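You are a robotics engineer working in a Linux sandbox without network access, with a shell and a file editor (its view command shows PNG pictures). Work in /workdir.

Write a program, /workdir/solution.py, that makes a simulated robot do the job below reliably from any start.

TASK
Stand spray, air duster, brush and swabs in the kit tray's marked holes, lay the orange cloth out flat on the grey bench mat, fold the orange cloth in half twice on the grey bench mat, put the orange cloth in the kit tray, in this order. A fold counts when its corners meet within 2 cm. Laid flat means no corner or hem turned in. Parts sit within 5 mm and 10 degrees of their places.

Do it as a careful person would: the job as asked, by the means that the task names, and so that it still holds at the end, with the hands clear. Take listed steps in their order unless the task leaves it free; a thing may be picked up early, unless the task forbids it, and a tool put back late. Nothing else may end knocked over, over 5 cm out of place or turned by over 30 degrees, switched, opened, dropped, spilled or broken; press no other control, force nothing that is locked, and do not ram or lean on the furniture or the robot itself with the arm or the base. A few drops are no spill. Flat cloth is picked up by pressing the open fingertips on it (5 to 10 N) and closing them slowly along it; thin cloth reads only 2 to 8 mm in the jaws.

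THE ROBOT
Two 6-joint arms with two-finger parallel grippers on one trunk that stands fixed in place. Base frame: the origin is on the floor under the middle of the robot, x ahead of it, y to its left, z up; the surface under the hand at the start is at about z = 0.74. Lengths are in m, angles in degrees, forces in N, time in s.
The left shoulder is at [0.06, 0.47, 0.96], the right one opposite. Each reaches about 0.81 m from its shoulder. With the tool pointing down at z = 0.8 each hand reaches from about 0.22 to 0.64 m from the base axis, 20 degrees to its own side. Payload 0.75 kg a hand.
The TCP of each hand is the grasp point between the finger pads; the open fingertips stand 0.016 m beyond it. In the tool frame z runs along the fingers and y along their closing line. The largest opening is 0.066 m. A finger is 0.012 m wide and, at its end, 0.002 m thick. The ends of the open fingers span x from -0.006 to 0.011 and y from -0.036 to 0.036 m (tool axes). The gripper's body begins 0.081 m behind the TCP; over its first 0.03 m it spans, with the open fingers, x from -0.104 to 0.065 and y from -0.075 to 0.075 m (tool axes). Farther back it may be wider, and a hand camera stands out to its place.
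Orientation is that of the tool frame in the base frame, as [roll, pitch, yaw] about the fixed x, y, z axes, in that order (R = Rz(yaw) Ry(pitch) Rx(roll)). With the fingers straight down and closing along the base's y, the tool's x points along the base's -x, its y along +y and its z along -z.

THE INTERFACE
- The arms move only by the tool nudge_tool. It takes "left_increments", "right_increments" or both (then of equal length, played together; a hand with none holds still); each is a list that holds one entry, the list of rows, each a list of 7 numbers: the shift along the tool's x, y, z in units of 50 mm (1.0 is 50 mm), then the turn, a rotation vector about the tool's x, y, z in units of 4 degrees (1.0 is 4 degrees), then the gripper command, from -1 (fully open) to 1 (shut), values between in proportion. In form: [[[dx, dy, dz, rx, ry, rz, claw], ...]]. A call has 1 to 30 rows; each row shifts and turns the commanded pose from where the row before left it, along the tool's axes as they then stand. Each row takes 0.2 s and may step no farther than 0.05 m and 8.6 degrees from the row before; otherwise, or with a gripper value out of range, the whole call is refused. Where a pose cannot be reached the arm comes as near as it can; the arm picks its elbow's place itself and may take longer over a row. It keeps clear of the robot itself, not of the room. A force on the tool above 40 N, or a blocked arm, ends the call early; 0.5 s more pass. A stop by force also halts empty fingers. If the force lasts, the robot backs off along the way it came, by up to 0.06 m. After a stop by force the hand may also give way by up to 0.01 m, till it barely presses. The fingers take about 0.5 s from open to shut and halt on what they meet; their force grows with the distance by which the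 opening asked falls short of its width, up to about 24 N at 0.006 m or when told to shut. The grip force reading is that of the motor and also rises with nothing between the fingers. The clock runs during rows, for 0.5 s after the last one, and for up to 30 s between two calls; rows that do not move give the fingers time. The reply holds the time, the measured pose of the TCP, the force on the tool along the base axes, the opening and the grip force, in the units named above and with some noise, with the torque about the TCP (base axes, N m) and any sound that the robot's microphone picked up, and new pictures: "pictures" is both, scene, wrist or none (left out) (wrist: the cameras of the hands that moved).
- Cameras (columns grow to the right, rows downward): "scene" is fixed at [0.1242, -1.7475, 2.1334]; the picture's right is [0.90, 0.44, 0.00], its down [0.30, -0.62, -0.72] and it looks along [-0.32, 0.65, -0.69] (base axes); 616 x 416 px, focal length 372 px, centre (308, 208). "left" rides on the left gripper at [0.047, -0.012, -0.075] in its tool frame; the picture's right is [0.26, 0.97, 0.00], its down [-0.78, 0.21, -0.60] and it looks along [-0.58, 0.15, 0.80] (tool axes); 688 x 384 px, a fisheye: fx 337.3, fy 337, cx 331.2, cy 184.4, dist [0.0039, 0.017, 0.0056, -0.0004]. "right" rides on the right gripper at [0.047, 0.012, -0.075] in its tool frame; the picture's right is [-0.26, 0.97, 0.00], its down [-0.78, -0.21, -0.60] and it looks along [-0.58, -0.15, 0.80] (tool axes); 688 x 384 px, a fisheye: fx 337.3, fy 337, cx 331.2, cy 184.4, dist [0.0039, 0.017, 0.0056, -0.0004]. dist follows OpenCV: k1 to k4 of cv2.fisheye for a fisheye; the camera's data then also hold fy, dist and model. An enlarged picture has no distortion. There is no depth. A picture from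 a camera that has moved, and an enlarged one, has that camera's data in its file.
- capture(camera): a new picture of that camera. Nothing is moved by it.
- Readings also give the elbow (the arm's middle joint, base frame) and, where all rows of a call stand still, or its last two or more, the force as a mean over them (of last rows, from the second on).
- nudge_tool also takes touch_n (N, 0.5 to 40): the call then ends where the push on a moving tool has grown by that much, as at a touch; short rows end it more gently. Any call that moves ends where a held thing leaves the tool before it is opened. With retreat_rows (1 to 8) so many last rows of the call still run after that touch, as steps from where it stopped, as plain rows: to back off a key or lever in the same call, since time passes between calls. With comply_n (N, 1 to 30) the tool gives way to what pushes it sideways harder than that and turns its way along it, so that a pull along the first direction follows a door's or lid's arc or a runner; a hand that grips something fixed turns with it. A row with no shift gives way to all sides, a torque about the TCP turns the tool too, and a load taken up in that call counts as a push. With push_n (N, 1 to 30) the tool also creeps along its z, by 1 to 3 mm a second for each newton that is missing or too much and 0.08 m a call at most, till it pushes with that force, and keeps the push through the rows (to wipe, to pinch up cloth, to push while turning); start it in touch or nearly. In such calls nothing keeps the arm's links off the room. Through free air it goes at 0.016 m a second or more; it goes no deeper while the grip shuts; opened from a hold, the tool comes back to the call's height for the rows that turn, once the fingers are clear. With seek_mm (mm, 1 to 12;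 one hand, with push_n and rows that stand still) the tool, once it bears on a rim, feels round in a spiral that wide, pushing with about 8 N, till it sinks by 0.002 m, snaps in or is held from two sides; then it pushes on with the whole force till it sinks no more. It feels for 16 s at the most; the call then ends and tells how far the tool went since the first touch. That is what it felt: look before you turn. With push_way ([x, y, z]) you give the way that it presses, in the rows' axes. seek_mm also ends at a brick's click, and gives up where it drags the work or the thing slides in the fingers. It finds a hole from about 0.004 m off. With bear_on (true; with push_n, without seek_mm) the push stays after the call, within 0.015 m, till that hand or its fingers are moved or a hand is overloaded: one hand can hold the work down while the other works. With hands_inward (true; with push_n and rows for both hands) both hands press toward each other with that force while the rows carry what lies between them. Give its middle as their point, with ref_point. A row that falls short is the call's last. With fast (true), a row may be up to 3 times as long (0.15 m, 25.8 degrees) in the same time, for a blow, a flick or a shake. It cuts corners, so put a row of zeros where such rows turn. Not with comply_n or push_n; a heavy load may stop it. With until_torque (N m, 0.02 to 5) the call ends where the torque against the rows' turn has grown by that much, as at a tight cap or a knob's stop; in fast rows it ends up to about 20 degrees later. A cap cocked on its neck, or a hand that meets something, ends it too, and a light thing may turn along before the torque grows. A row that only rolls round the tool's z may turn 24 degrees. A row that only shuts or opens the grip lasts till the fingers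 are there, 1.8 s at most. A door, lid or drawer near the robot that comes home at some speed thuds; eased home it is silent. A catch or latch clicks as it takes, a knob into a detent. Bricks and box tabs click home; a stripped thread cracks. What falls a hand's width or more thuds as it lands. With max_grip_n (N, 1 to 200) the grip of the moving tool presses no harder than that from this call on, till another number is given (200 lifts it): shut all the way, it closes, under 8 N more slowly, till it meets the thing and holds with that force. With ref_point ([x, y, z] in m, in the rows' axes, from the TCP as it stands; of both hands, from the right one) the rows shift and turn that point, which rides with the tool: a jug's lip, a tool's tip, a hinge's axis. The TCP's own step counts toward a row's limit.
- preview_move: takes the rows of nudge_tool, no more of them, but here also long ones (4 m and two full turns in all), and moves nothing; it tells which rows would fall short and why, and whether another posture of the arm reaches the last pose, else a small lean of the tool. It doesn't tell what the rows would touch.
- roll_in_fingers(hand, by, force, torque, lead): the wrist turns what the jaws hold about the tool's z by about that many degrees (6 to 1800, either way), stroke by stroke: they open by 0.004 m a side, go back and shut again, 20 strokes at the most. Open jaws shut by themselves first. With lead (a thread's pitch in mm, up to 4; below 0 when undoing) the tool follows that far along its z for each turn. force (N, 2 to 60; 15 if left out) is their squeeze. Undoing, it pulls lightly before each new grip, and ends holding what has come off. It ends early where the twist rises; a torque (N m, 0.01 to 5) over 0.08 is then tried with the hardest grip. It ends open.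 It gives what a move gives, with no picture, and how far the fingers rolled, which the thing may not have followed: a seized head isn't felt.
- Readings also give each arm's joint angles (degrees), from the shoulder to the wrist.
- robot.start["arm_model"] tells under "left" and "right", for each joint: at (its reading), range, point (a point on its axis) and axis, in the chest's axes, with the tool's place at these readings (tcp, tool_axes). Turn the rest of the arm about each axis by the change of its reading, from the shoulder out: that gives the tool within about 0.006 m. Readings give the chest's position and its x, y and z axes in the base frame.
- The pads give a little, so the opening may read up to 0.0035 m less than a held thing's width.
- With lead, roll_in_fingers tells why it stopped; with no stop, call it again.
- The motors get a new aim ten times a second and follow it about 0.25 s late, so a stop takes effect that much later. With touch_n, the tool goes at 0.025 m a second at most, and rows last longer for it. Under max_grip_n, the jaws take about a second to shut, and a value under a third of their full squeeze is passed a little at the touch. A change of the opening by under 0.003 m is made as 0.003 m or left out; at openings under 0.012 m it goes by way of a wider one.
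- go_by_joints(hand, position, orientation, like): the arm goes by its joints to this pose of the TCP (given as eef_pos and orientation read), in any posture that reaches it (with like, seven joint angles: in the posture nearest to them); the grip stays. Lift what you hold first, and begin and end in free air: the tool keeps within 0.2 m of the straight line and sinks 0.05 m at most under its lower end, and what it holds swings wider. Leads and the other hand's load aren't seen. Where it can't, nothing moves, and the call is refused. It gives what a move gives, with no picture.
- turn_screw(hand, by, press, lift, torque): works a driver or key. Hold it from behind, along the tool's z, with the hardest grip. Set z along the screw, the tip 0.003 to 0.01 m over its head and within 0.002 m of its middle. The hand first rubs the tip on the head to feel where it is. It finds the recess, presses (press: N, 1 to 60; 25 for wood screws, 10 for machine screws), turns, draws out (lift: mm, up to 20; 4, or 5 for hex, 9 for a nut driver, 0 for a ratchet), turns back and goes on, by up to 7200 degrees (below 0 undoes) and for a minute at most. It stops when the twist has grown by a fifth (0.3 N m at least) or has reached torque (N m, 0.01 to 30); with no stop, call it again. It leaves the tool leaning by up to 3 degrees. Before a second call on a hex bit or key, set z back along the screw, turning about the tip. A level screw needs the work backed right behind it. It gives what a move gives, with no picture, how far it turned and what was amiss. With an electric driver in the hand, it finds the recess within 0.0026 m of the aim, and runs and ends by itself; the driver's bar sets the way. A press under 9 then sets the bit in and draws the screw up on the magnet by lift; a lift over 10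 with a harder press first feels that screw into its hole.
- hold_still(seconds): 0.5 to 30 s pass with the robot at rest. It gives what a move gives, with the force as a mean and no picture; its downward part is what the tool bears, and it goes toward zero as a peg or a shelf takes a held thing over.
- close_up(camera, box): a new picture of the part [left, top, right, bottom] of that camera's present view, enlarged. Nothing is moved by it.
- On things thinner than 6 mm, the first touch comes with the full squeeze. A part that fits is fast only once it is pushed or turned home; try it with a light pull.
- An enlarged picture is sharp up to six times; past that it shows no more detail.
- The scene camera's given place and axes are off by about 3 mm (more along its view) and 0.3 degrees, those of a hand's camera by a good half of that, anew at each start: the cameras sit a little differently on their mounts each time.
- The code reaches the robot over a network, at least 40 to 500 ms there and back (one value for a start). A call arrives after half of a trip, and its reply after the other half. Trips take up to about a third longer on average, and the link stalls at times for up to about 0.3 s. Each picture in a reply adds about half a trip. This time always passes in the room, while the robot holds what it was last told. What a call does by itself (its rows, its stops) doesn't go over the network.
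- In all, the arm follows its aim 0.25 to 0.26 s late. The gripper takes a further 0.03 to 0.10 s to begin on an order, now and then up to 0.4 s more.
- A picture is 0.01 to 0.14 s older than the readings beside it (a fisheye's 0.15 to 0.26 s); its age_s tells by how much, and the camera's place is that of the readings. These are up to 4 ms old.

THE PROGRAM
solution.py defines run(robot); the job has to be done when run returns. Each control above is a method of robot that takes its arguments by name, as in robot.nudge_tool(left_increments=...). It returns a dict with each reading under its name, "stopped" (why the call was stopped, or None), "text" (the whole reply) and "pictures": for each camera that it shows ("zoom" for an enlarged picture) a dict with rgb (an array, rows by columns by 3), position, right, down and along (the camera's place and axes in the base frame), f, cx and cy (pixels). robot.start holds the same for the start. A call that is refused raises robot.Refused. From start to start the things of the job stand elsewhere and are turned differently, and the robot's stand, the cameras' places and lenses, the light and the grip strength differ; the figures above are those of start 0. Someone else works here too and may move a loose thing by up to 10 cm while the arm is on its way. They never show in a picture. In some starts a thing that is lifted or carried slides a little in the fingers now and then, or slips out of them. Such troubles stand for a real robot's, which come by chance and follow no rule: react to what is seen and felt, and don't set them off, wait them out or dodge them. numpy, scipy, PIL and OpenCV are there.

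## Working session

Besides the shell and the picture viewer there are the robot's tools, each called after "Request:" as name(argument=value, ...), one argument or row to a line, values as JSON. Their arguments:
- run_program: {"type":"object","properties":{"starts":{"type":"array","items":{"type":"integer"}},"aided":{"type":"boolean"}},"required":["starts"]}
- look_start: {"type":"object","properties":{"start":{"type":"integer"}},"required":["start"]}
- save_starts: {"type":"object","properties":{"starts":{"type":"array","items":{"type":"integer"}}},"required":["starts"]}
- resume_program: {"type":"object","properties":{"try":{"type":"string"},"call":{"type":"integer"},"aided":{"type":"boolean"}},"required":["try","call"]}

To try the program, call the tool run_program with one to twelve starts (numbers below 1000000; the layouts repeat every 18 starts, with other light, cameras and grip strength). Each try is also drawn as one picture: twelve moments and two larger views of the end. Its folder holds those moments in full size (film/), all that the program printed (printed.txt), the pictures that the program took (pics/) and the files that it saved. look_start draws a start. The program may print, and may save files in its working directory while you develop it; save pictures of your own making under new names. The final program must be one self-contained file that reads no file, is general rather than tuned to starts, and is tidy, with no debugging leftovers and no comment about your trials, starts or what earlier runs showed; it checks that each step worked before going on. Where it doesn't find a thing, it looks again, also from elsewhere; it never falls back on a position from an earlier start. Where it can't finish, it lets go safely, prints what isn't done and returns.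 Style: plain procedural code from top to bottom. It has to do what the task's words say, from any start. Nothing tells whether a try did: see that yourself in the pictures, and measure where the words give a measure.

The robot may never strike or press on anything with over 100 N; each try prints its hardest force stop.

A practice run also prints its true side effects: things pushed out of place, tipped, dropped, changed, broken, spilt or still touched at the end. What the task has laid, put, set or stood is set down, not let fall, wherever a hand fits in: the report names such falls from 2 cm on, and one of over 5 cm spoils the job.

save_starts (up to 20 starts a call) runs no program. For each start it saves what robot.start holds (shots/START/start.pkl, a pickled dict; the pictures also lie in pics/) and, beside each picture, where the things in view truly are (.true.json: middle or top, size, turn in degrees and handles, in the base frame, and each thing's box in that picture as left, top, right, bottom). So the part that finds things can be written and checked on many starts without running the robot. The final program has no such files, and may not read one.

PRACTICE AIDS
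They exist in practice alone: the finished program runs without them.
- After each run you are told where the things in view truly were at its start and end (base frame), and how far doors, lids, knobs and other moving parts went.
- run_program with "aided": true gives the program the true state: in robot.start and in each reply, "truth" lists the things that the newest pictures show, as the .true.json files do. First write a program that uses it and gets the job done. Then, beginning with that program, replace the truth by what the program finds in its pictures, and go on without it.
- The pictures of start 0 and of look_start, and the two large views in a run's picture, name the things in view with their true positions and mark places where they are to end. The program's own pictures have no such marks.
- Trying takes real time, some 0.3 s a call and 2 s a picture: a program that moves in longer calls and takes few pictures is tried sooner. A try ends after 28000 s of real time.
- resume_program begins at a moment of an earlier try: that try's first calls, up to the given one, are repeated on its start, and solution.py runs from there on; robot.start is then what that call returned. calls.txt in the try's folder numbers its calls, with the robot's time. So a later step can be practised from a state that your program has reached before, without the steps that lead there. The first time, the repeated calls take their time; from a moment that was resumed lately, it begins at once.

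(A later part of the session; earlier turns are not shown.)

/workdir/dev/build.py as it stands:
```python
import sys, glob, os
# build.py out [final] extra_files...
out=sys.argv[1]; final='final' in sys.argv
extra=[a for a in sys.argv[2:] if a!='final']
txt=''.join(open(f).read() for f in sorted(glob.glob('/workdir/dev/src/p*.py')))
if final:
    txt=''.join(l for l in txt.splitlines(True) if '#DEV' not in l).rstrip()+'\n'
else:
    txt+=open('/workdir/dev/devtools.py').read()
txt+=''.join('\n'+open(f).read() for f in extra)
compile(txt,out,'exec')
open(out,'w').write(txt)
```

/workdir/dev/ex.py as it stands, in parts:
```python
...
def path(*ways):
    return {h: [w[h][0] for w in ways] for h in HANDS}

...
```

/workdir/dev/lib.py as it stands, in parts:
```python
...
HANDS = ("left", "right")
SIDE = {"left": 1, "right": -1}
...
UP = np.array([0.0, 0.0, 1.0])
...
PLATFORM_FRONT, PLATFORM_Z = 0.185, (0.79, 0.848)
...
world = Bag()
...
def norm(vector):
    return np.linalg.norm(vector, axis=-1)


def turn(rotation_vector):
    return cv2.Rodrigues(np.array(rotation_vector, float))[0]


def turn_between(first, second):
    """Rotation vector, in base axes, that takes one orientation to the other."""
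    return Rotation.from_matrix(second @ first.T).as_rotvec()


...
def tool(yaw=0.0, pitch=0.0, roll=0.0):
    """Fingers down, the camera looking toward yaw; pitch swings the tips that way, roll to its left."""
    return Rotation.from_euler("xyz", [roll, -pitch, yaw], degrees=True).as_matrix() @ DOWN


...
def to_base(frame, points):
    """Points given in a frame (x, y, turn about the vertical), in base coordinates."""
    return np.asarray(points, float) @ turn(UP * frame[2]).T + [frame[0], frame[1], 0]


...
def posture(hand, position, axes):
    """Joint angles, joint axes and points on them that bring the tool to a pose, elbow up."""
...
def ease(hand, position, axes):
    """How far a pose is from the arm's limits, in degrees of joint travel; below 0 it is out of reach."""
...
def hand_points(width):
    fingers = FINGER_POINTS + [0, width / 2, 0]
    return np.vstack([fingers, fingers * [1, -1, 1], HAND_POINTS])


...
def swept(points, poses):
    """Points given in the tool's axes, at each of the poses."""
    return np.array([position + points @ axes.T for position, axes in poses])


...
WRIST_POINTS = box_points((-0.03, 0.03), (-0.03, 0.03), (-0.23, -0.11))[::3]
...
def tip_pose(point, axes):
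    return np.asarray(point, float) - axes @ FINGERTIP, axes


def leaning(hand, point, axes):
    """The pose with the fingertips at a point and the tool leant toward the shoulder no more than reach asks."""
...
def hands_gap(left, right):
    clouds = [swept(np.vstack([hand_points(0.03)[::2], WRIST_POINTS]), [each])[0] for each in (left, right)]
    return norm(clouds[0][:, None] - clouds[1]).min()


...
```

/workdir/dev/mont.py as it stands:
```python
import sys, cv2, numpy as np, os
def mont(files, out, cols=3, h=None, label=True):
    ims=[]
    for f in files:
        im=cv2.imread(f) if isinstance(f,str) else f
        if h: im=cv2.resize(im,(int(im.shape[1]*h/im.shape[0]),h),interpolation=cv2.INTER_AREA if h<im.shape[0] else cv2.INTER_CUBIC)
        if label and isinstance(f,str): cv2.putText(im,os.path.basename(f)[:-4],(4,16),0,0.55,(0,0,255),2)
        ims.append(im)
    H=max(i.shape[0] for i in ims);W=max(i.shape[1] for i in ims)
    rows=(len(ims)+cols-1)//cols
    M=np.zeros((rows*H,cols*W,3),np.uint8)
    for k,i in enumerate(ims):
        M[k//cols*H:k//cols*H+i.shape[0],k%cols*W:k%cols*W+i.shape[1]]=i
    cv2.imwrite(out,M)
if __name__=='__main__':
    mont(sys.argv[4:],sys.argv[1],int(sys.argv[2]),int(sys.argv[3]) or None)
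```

View /workdir/pics/m.png

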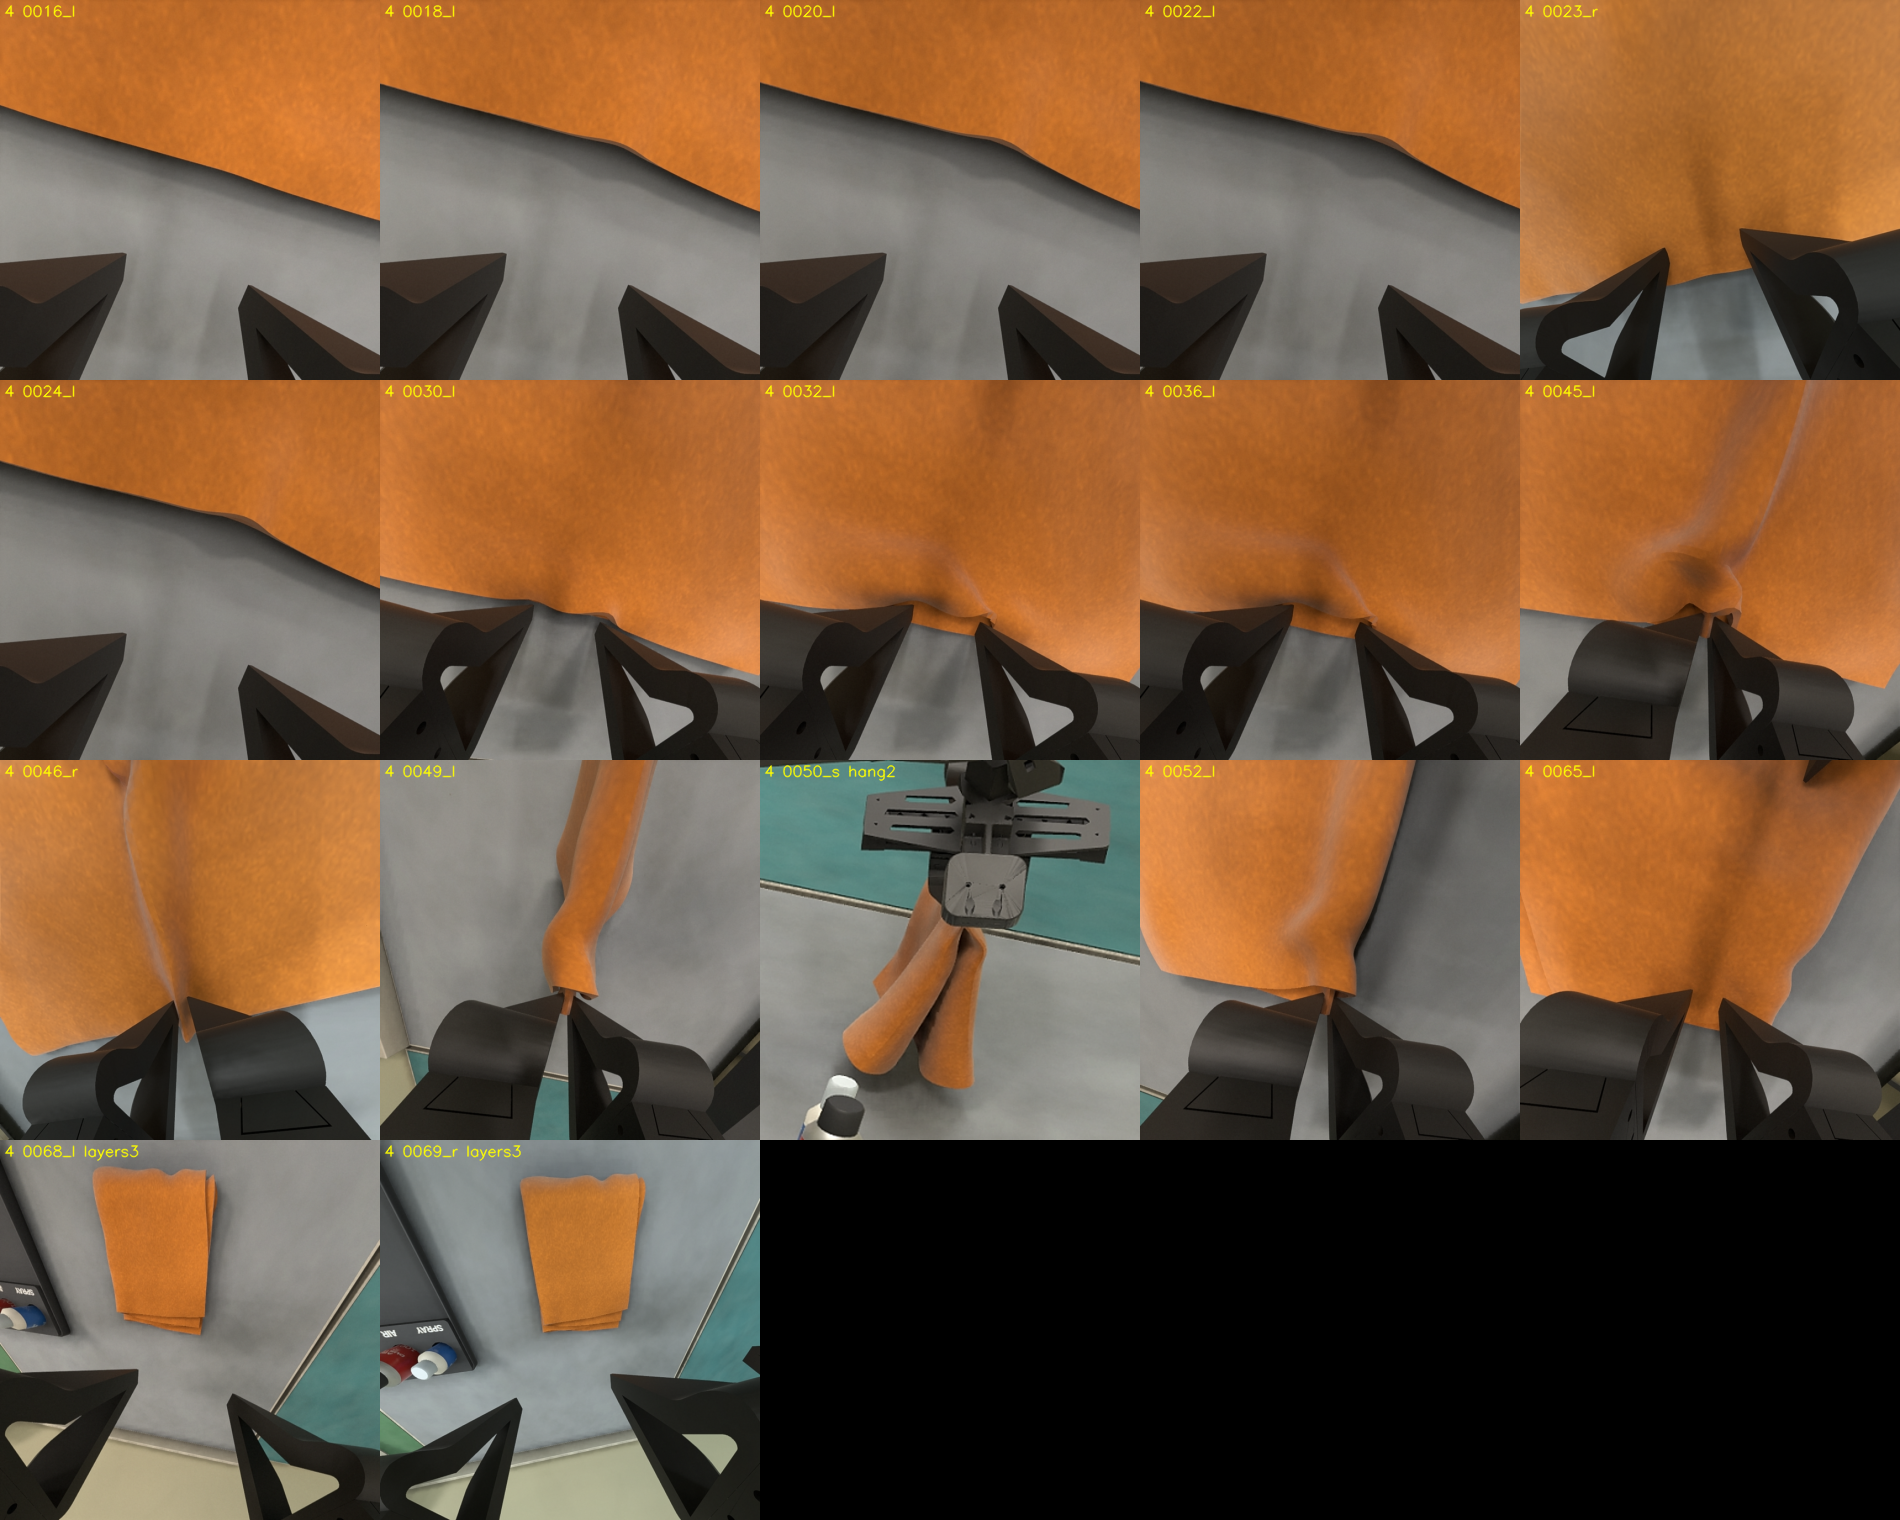

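```bash
cd /workdir
cat > dev/an34.py <<'EOF'
import sys; sys.path.insert(0,'/workdir/dev')
from off import *
world.error={h:np.zeros(17) for h in HANDS}
def show(frame,way,holds):
    for x,z,half,pl,pr in way:
        out=[];P=[]
        for hand,pitch in zip(HANDS,(pl,pr)):
            p=to_base(frame,(x,SIDE[hand]*half,z)); ax=turn(UP*frame[2])@turn((0,-np.radians(pitch),0))@holds[hand]
            g=tip_pose(p,ax); l=leaning(hand,p,ax); P.append(l)
            pts=swept(np.vstack([hand_points(0.035),WRIST_POINTS]),[l])[0]
            plat=np.maximum(pts[:,0]-PLATFORM_FRONT,np.maximum(pts[:,2]-PLATFORM_Z[1],PLATFORM_Z[0]-pts[:,2])).min()
            out.append('%s %s ease %3.0f leaned %2.0f J %s low %.3f plat %.3f'%(hand[0],p[:2].round(2),ease(hand,*g),np.degrees(norm(turn_between(ax,l[1]))),posture(hand,*l).angles[3:].round(),pts[:,2].min(),plat))
        print('x %.3f z %.3f p %d %d'%(x,z,pl,pr),' | '.join(out),'gap %.3f'%hands_gap(*P))
if __name__=='__main__':
  for ll,lr in ((10,18),(10,24),(15,20)):
    holds={'left':tool(-90,ll),'right':tool(-90,-lr)}
    print('leans',ll,lr)
    for y in (0.06,0.13):
      show((0.42,y,0),[(0,0.745,.066,0,0)],holds)
      for phi in (0,20):
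        show((0.48,y-0.01,np.radians(phi)),[(0.085,0.92,.068,10,10),(0.05,0.885,.068,20,15),(-.055,.795,.068,40,15),(-.1,.772,.068,55,15)],holds)
EOF
python3 dev/an34.py
```

```text
leans 10 18
x 0.000 z 0.745 p 0 0 l [0.42 0.13] ease  28 leaned  0 J [-11.  45.  56.] low 0.744 plat 0.160 | r [ 0.42 -0.01] ease  18 leaned  0 J [ 16.  48. 128.] low 0.743 plat 0.160 gap 0.029
x 0.085 z 0.920 p 10 10 l [0.56 0.12] ease   3 leaned  0 J [-3. 80. 57.] low 0.915 plat 0.287 | r [ 0.56 -0.02] ease -40 leaned 10 J [  9.  62. 124.] low 0.912 plat 0.276 gap 0.033
x 0.050 z 0.885 p 20 15 l [0.53 0.12] ease  20 leaned  0 J [ 5. 52. 50.] low 0.877 plat 0.237 | r [ 0.53 -0.02] ease   7 leaned  0 J [  4.  62. 129.] low 0.878 plat 0.244 gap 0.029
x -0.055 z 0.795 p 40 15 l [0.42 0.12] ease  10 leaned  0 J [ 79.  25. -31.] low 0.781 plat 0.086 | r [ 0.42 -0.02] ease  20 leaned  0 J [  0.  35. 138.] low 0.788 plat 0.139 gap 0.031
x -0.100 z 0.772 p 55 15 l [0.38 0.12] ease  29 leaned  0 J [108.  44. -68.] low 0.755 plat 0.015 | r [ 0.38 -0.02] ease  13 leaned  0 J [ -3.  28. 145.] low 0.765 plat 0.094 gap 0.049
x 0.085 z 0.920 p 10 10 l [0.54 0.14] ease  14 leaned  0 J [ 3. 70. 35.] low 0.915 plat 0.251 | r [0.58 0.02] ease -89 leaned 24 J [21. 52. 96.] low 0.907 plat 0.284 gap 0.038
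x 0.050 z 0.885 p 20 15 l [0.5  0.13] ease  23 leaned  0 J [16. 53. 22.] low 0.877 plat 0.205 | r [0.55 0.  ] ease -32 leaned  8 J [ 14.  60. 102.] low 0.875 plat 0.265 gap 0.031
x -0.055 z 0.795 p 40 15 l [0.41 0.1 ] ease  30 leaned  0 J [ 59.  45. -32.] low 0.781 plat 0.076 | r [ 0.45 -0.03] ease  23 leaned  0 J [ 16.  41. 101.] low 0.788 plat 0.175 gap 0.031
x -0.100 z 0.772 p 55 15 l [0.36 0.08] ease  25 leaned  0 J [ 73.  58. -52.] low 0.755 plat 0.010 | r [ 0.41 -0.05] ease  16 leaned  0 J [19. 31. 99.] low 0.765 plat 0.132 gap 0.049
x 0.000 z 0.745 p 0 0 l [0.42 0.2 ] ease  25 leaned  0 J [-13.  40.  66.] low 0.744 plat 0.160 | r [0.42 0.06] ease   4 leaned  0 J [ 13.  61. 137.] low 0.743 plat 0.160 gap 0.029
x 0.085 z 0.920 p 10 10 l [0.56 0.19] ease  13 leaned  0 J [-4. 71. 64.] low 0.915 plat 0.287 | r [0.56 0.05] ease -85 leaned 24 J [ 10.  44. 126.] low 0.908 plat 0.250 gap 0.051
x 0.050 z 0.885 p 20 15 l [0.53 0.19] ease  27 leaned  0 J [ 3. 45. 58.] low 0.877 plat 0.237 | r [0.53 0.05] ease -41 leaned 10 J [  2.  54. 134.] low 0.875 plat 0.232 gap 0.035
x -0.055 z 0.795 p 40 15 l [0.42 0.19] ease   6 leaned  0 J [100.  21. -48.] low 0.781 plat 0.086 | r [0.42 0.05] ease  15 leaned  0 J [ -2.  45. 144.] low 0.788 plat 0.139 gap 0.031
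x -0.100 z 0.772 p 55 15 l [0.38 0.19] ease  31 leaned  0 J [123.  46. -81.] low 0.755 plat 0.015 | r [0.38 0.05] ease  19 leaned  0 J [ -5.  38. 150.] low 0.765 plat 0.094 gap 0.049
x 0.085 z 0.920 p 10 10 l [0.54 0.21] ease  21 leaned  0 J [ 1. 64. 42.] low 0.915 plat 0.251 | r [0.58 0.09] ease -134 leaned 40 J [30. 32. 88.] low 0.901 plat 0.259 gap 0.061
x 0.050 z 0.885 p 20 15 l [0.5 0.2] ease  30 leaned  0 J [14. 46. 28.] low 0.877 plat 0.205 | r [0.55 0.07] ease -79 leaned 22 J [ 17.  43. 102.] low 0.871 plat 0.245 gap 0.038
x -0.055 z 0.795 p 40 15 l [0.41 0.17] ease  23 leaned  0 J [ 69.  38. -41.] low 0.781 plat 0.076 | r [0.45 0.04] ease  12 leaned  0 J [ 11.  50. 111.] low 0.788 plat 0.175 gap 0.031
x -0.100 z 0.772 p 55 15 l [0.36 0.15] ease  32 leaned  0 J [ 82.  54. -63.] low 0.755 plat 0.010 | r [0.41 0.02] ease  21 leaned  0 J [ 12.  39. 111.] low 0.765 plat 0.132 gap 0.049
leans 10 24
x 0.000 z 0.745 p 0 0 l [0.42 0.13] ease  28 leaned  0 J [-11.  45.  56.] low 0.744 plat 0.160 | r [ 0.42 -0.01] ease  20 leaned  0 J [ 25.  41. 119.] low 0.743 plat 0.160 gap 0.032
x 0.085 z 0.920 p 10 10 l [0.56 0.12] ease   3 leaned  0 J [-3. 80. 57.] low 0.915 plat 0.287 | r [ 0.56 -0.02] ease -27 leaned  6 J [ 15.  64. 121.] low 0.912 plat 0.281 gap 0.038
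x 0.050 z 0.885 p 20 15 l [0.53 0.12] ease  20 leaned  0 J [ 5. 52. 50.] low 0.877 plat 0.237 | r [ 0.53 -0.02] ease  11 leaned  0 J [ 11.  54. 123.] low 0.878 plat 0.245 gap 0.033
x -0.055 z 0.795 p 40 15 l [0.42 0.12] ease  10 leaned  0 J [ 79.  25. -31.] low 0.781 plat 0.086 | r [ 0.42 -0.02] ease  13 leaned  0 J [ 11.  28. 127.] low 0.788 plat 0.140 gap 0.035
x -0.100 z 0.772 p 55 15 l [0.38 0.12] ease  29 leaned  0 J [108.  44. -68.] low 0.755 plat 0.015 | r [ 0.38 -0.02] ease   5 leaned  0 J [  9.  20. 132.] low 0.765 plat 0.095 gap 0.054
x 0.085 z 0.920 p 10 10 l [0.54 0.14] ease  14 leaned  0 J [ 3. 70. 35.] low 0.915 plat 0.251 | r [0.58 0.02] ease -82 leaned 24 J [30. 50. 88.] low 0.907 plat 0.296 gap 0.048
x 0.050 z 0.885 p 20 15 l [0.5  0.13] ease  23 leaned  0 J [16. 53. 22.] low 0.877 plat 0.205 | r [0.55 0.  ] ease -26 leaned  6 J [22. 62. 98.] low 0.876 plat 0.271 gap 0.037
x -0.055 z 0.795 p 40 15 l [0.41 0.1 ] ease  30 leaned  0 J [ 59.  45. -32.] low 0.781 plat 0.076 | r [ 0.45 -0.03] ease  24 leaned  0 J [27. 39. 90.] low 0.788 plat 0.179 gap 0.035
x -0.100 z 0.772 p 55 15 l [0.36 0.08] ease  25 leaned  0 J [ 73.  58. -52.] low 0.755 plat 0.010 | r [ 0.41 -0.05] ease  15 leaned  0 J [33. 30. 84.] low 0.765 plat 0.137 gap 0.054
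x 0.000 z 0.745 p 0 0 l [0.42 0.2 ] ease  25 leaned  0 J [-13.  40.  66.] low 0.744 plat 0.160 | r [0.42 0.06] ease   9 leaned  0 J [ 19.  51. 131.] low 0.743 plat 0.160 gap 0.032
x 0.085 z 0.920 p 10 10 l [0.56 0.19] ease  13 leaned  0 J [-4. 71. 64.] low 0.915 plat 0.287 | r [0.56 0.05] ease -71 leaned 20 J [ 18.  45. 120.] low 0.909 plat 0.260 gap 0.057
x 0.050 z 0.885 p 20 15 l [0.53 0.19] ease  27 leaned  0 J [ 3. 45. 58.] low 0.877 plat 0.237 | r [0.53 0.05] ease -26 leaned  6 J [  8.  54. 129.] low 0.876 plat 0.239 gap 0.039
x -0.055 z 0.795 p 40 15 l [0.42 0.19] ease   6 leaned  0 J [100.  21. -48.] low 0.781 plat 0.086 | r [0.42 0.05] ease  18 leaned  0 J [  5.  36. 138.] low 0.788 plat 0.140 gap 0.035
x -0.100 z 0.772 p 55 15 l [0.38 0.19] ease  31 leaned  0 J [123.  46. -81.] low 0.755 plat 0.015 | r [0.38 0.05] ease  14 leaned  0 J [  2.  29. 143.] low 0.765 plat 0.095 gap 0.054
x 0.085 z 0.920 p 10 10 l [0.54 0.21] ease  21 leaned  0 J [ 1. 64. 42.] low 0.915 plat 0.251 | r [0.58 0.09] ease -125 leaned 40 J [45. 33. 74.] low 0.893 plat 0.274 gap 0.071
x 0.050 z 0.885 p 20 15 l [0.5 0.2] ease  30 leaned  0 J [14. 46. 28.] low 0.877 plat 0.205 | r [0.55 0.07] ease -71 leaned 20 J [26. 45. 94.] low 0.871 plat 0.261 gap 0.047
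x -0.055 z 0.795 p 40 15 l [0.41 0.17] ease  23 leaned  0 J [ 69.  38. -41.] low 0.781 plat 0.076 | r [0.45 0.04] ease  14 leaned  0 J [ 21.  46. 102.] low 0.788 plat 0.179 gap 0.035
x -0.100 z 0.772 p 55 15 l [0.36 0.15] ease  32 leaned  0 J [ 82.  54. -63.] low 0.755 plat 0.010 | r [0.41 0.02] ease  20 leaned  0 J [24. 35. 99.] low 0.765 plat 0.137 gap 0.054
leans 15 20
x 0.000 z 0.745 p 0 0 l [0.42 0.13] ease  26 leaned  0 J [-18.  41.  64.] low 0.744 plat 0.160 | r [ 0.42 -0.01] ease  19 leaned  0 J [ 19.  46. 125.] low 0.743 plat 0.160 gap 0.042
x 0.085 z 0.920 p 10 10 l [0.56 0.12] ease   7 leaned  0 J [-8. 74. 60.] low 0.915 plat 0.287 | r [ 0.56 -0.02] ease -36 leaned  8 J [ 11.  64. 124.] low 0.912 plat 0.278 gap 0.049
x 0.050 z 0.885 p 20 15 l [0.53 0.12] ease  22 leaned  0 J [-1. 46. 56.] low 0.877 plat 0.237 | r [ 0.53 -0.02] ease   9 leaned  0 J [  6.  59. 127.] low 0.878 plat 0.244 gap 0.043
x -0.055 z 0.795 p 40 15 l [0.42 0.12] ease   5 leaned  0 J [ 93.  20. -43.] low 0.781 plat 0.087 | r [ 0.42 -0.02] ease  17 leaned  0 J [  3.  32. 135.] low 0.788 plat 0.139 gap 0.045
x -0.100 z 0.772 p 55 15 l [0.38 0.12] ease  28 leaned  0 J [119.  43. -77.] low 0.754 plat 0.015 | r [ 0.38 -0.02] ease  10 leaned  0 J [  0.  25. 142.] low 0.765 plat 0.094 gap 0.062
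x 0.085 z 0.920 p 10 10 l [0.54 0.14] ease  17 leaned  0 J [-1. 63. 37.] low 0.915 plat 0.248 | r [0.58 0.02] ease -87 leaned 24 J [24. 51. 93.] low 0.907 plat 0.288 gap 0.056
x 0.050 z 0.885 p 20 15 l [0.5  0.13] ease  26 leaned  0 J [13. 46. 24.] low 0.877 plat 0.204 | r [0.55 0.  ] ease -30 leaned  8 J [ 17.  59. 100.] low 0.875 plat 0.267 gap 0.047
x -0.055 z 0.795 p 40 15 l [0.41 0.1 ] ease  24 leaned  0 J [ 66.  39. -39.] low 0.781 plat 0.071 | r [ 0.45 -0.03] ease  23 leaned  0 J [20. 40. 98.] low 0.788 plat 0.176 gap 0.045
x -0.100 z 0.772 p 55 15 l [0.36 0.08] ease  27 leaned  0 J [ 81.  54. -58.] low 0.754 plat 0.007 | r [ 0.41 -0.05] ease  16 leaned  0 J [24. 31. 94.] low 0.765 plat 0.134 gap 0.062
x 0.000 z 0.745 p 0 0 l [0.42 0.2 ] ease  22 leaned  0 J [-22.  37.  75.] low 0.744 plat 0.160 | r [0.42 0.06] ease   6 leaned  0 J [ 15.  57. 135.] low 0.743 plat 0.160 gap 0.042
x 0.085 z 0.920 p 10 10 l [0.56 0.19] ease  15 leaned  0 J [-10.  67.  68.] low 0.915 plat 0.287 | r [0.56 0.05] ease -80 leaned 22 J [ 12.  46. 125.] low 0.908 plat 0.253 gap 0.067
x 0.050 z 0.885 p 20 15 l [0.53 0.19] ease  27 leaned  0 J [-5. 42. 66.] low 0.877 plat 0.237 | r [0.53 0.05] ease -36 leaned 10 J [  4.  51. 132.] low 0.875 plat 0.233 gap 0.053
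x -0.055 z 0.795 p 40 15 l [0.42 0.19] ease   2 leaned  0 J [122.  17. -67.] low 0.781 plat 0.087 | r [0.42 0.05] ease  16 leaned  0 J [ -0.  42. 142.] low 0.788 plat 0.139 gap 0.045
x -0.100 z 0.772 p 55 15 l [0.38 0.19] ease  32 leaned  0 J [134.  47. -89.] low 0.754 plat 0.015 | r [0.38 0.05] ease  20 leaned  0 J [ -3.  35. 149.] low 0.765 plat 0.094 gap 0.062
x 0.085 z 0.920 p 10 10 l [0.54 0.21] ease  23 leaned  0 J [-4. 58. 45.] low 0.915 plat 0.248 | r [0.58 0.09] ease -131 leaned 40 J [35. 32. 83.] low 0.899 plat 0.264 gap 0.078
x 0.050 z 0.885 p 20 15 l [0.5 0.2] ease  25 leaned  0 J [11. 40. 32.] low 0.877 plat 0.204 | r [0.55 0.07] ease -76 leaned 22 J [21. 42. 98.] low 0.871 plat 0.249 gap 0.057
x -0.055 z 0.795 p 40 15 l [0.41 0.17] ease  18 leaned  0 J [ 79.  33. -50.] low 0.781 plat 0.071 | r [0.45 0.04] ease  13 leaned  0 J [ 14.  48. 108.] low 0.788 plat 0.176 gap 0.045
x -0.100 z 0.772 p 55 15 l [0.36 0.15] ease  33 leaned  0 J [ 91.  52. -70.] low 0.754 plat 0.007 | r [0.41 0.02] ease  21 leaned  0 J [ 16.  37. 107.] low 0.765 plat 0.134 gap 0.062
```

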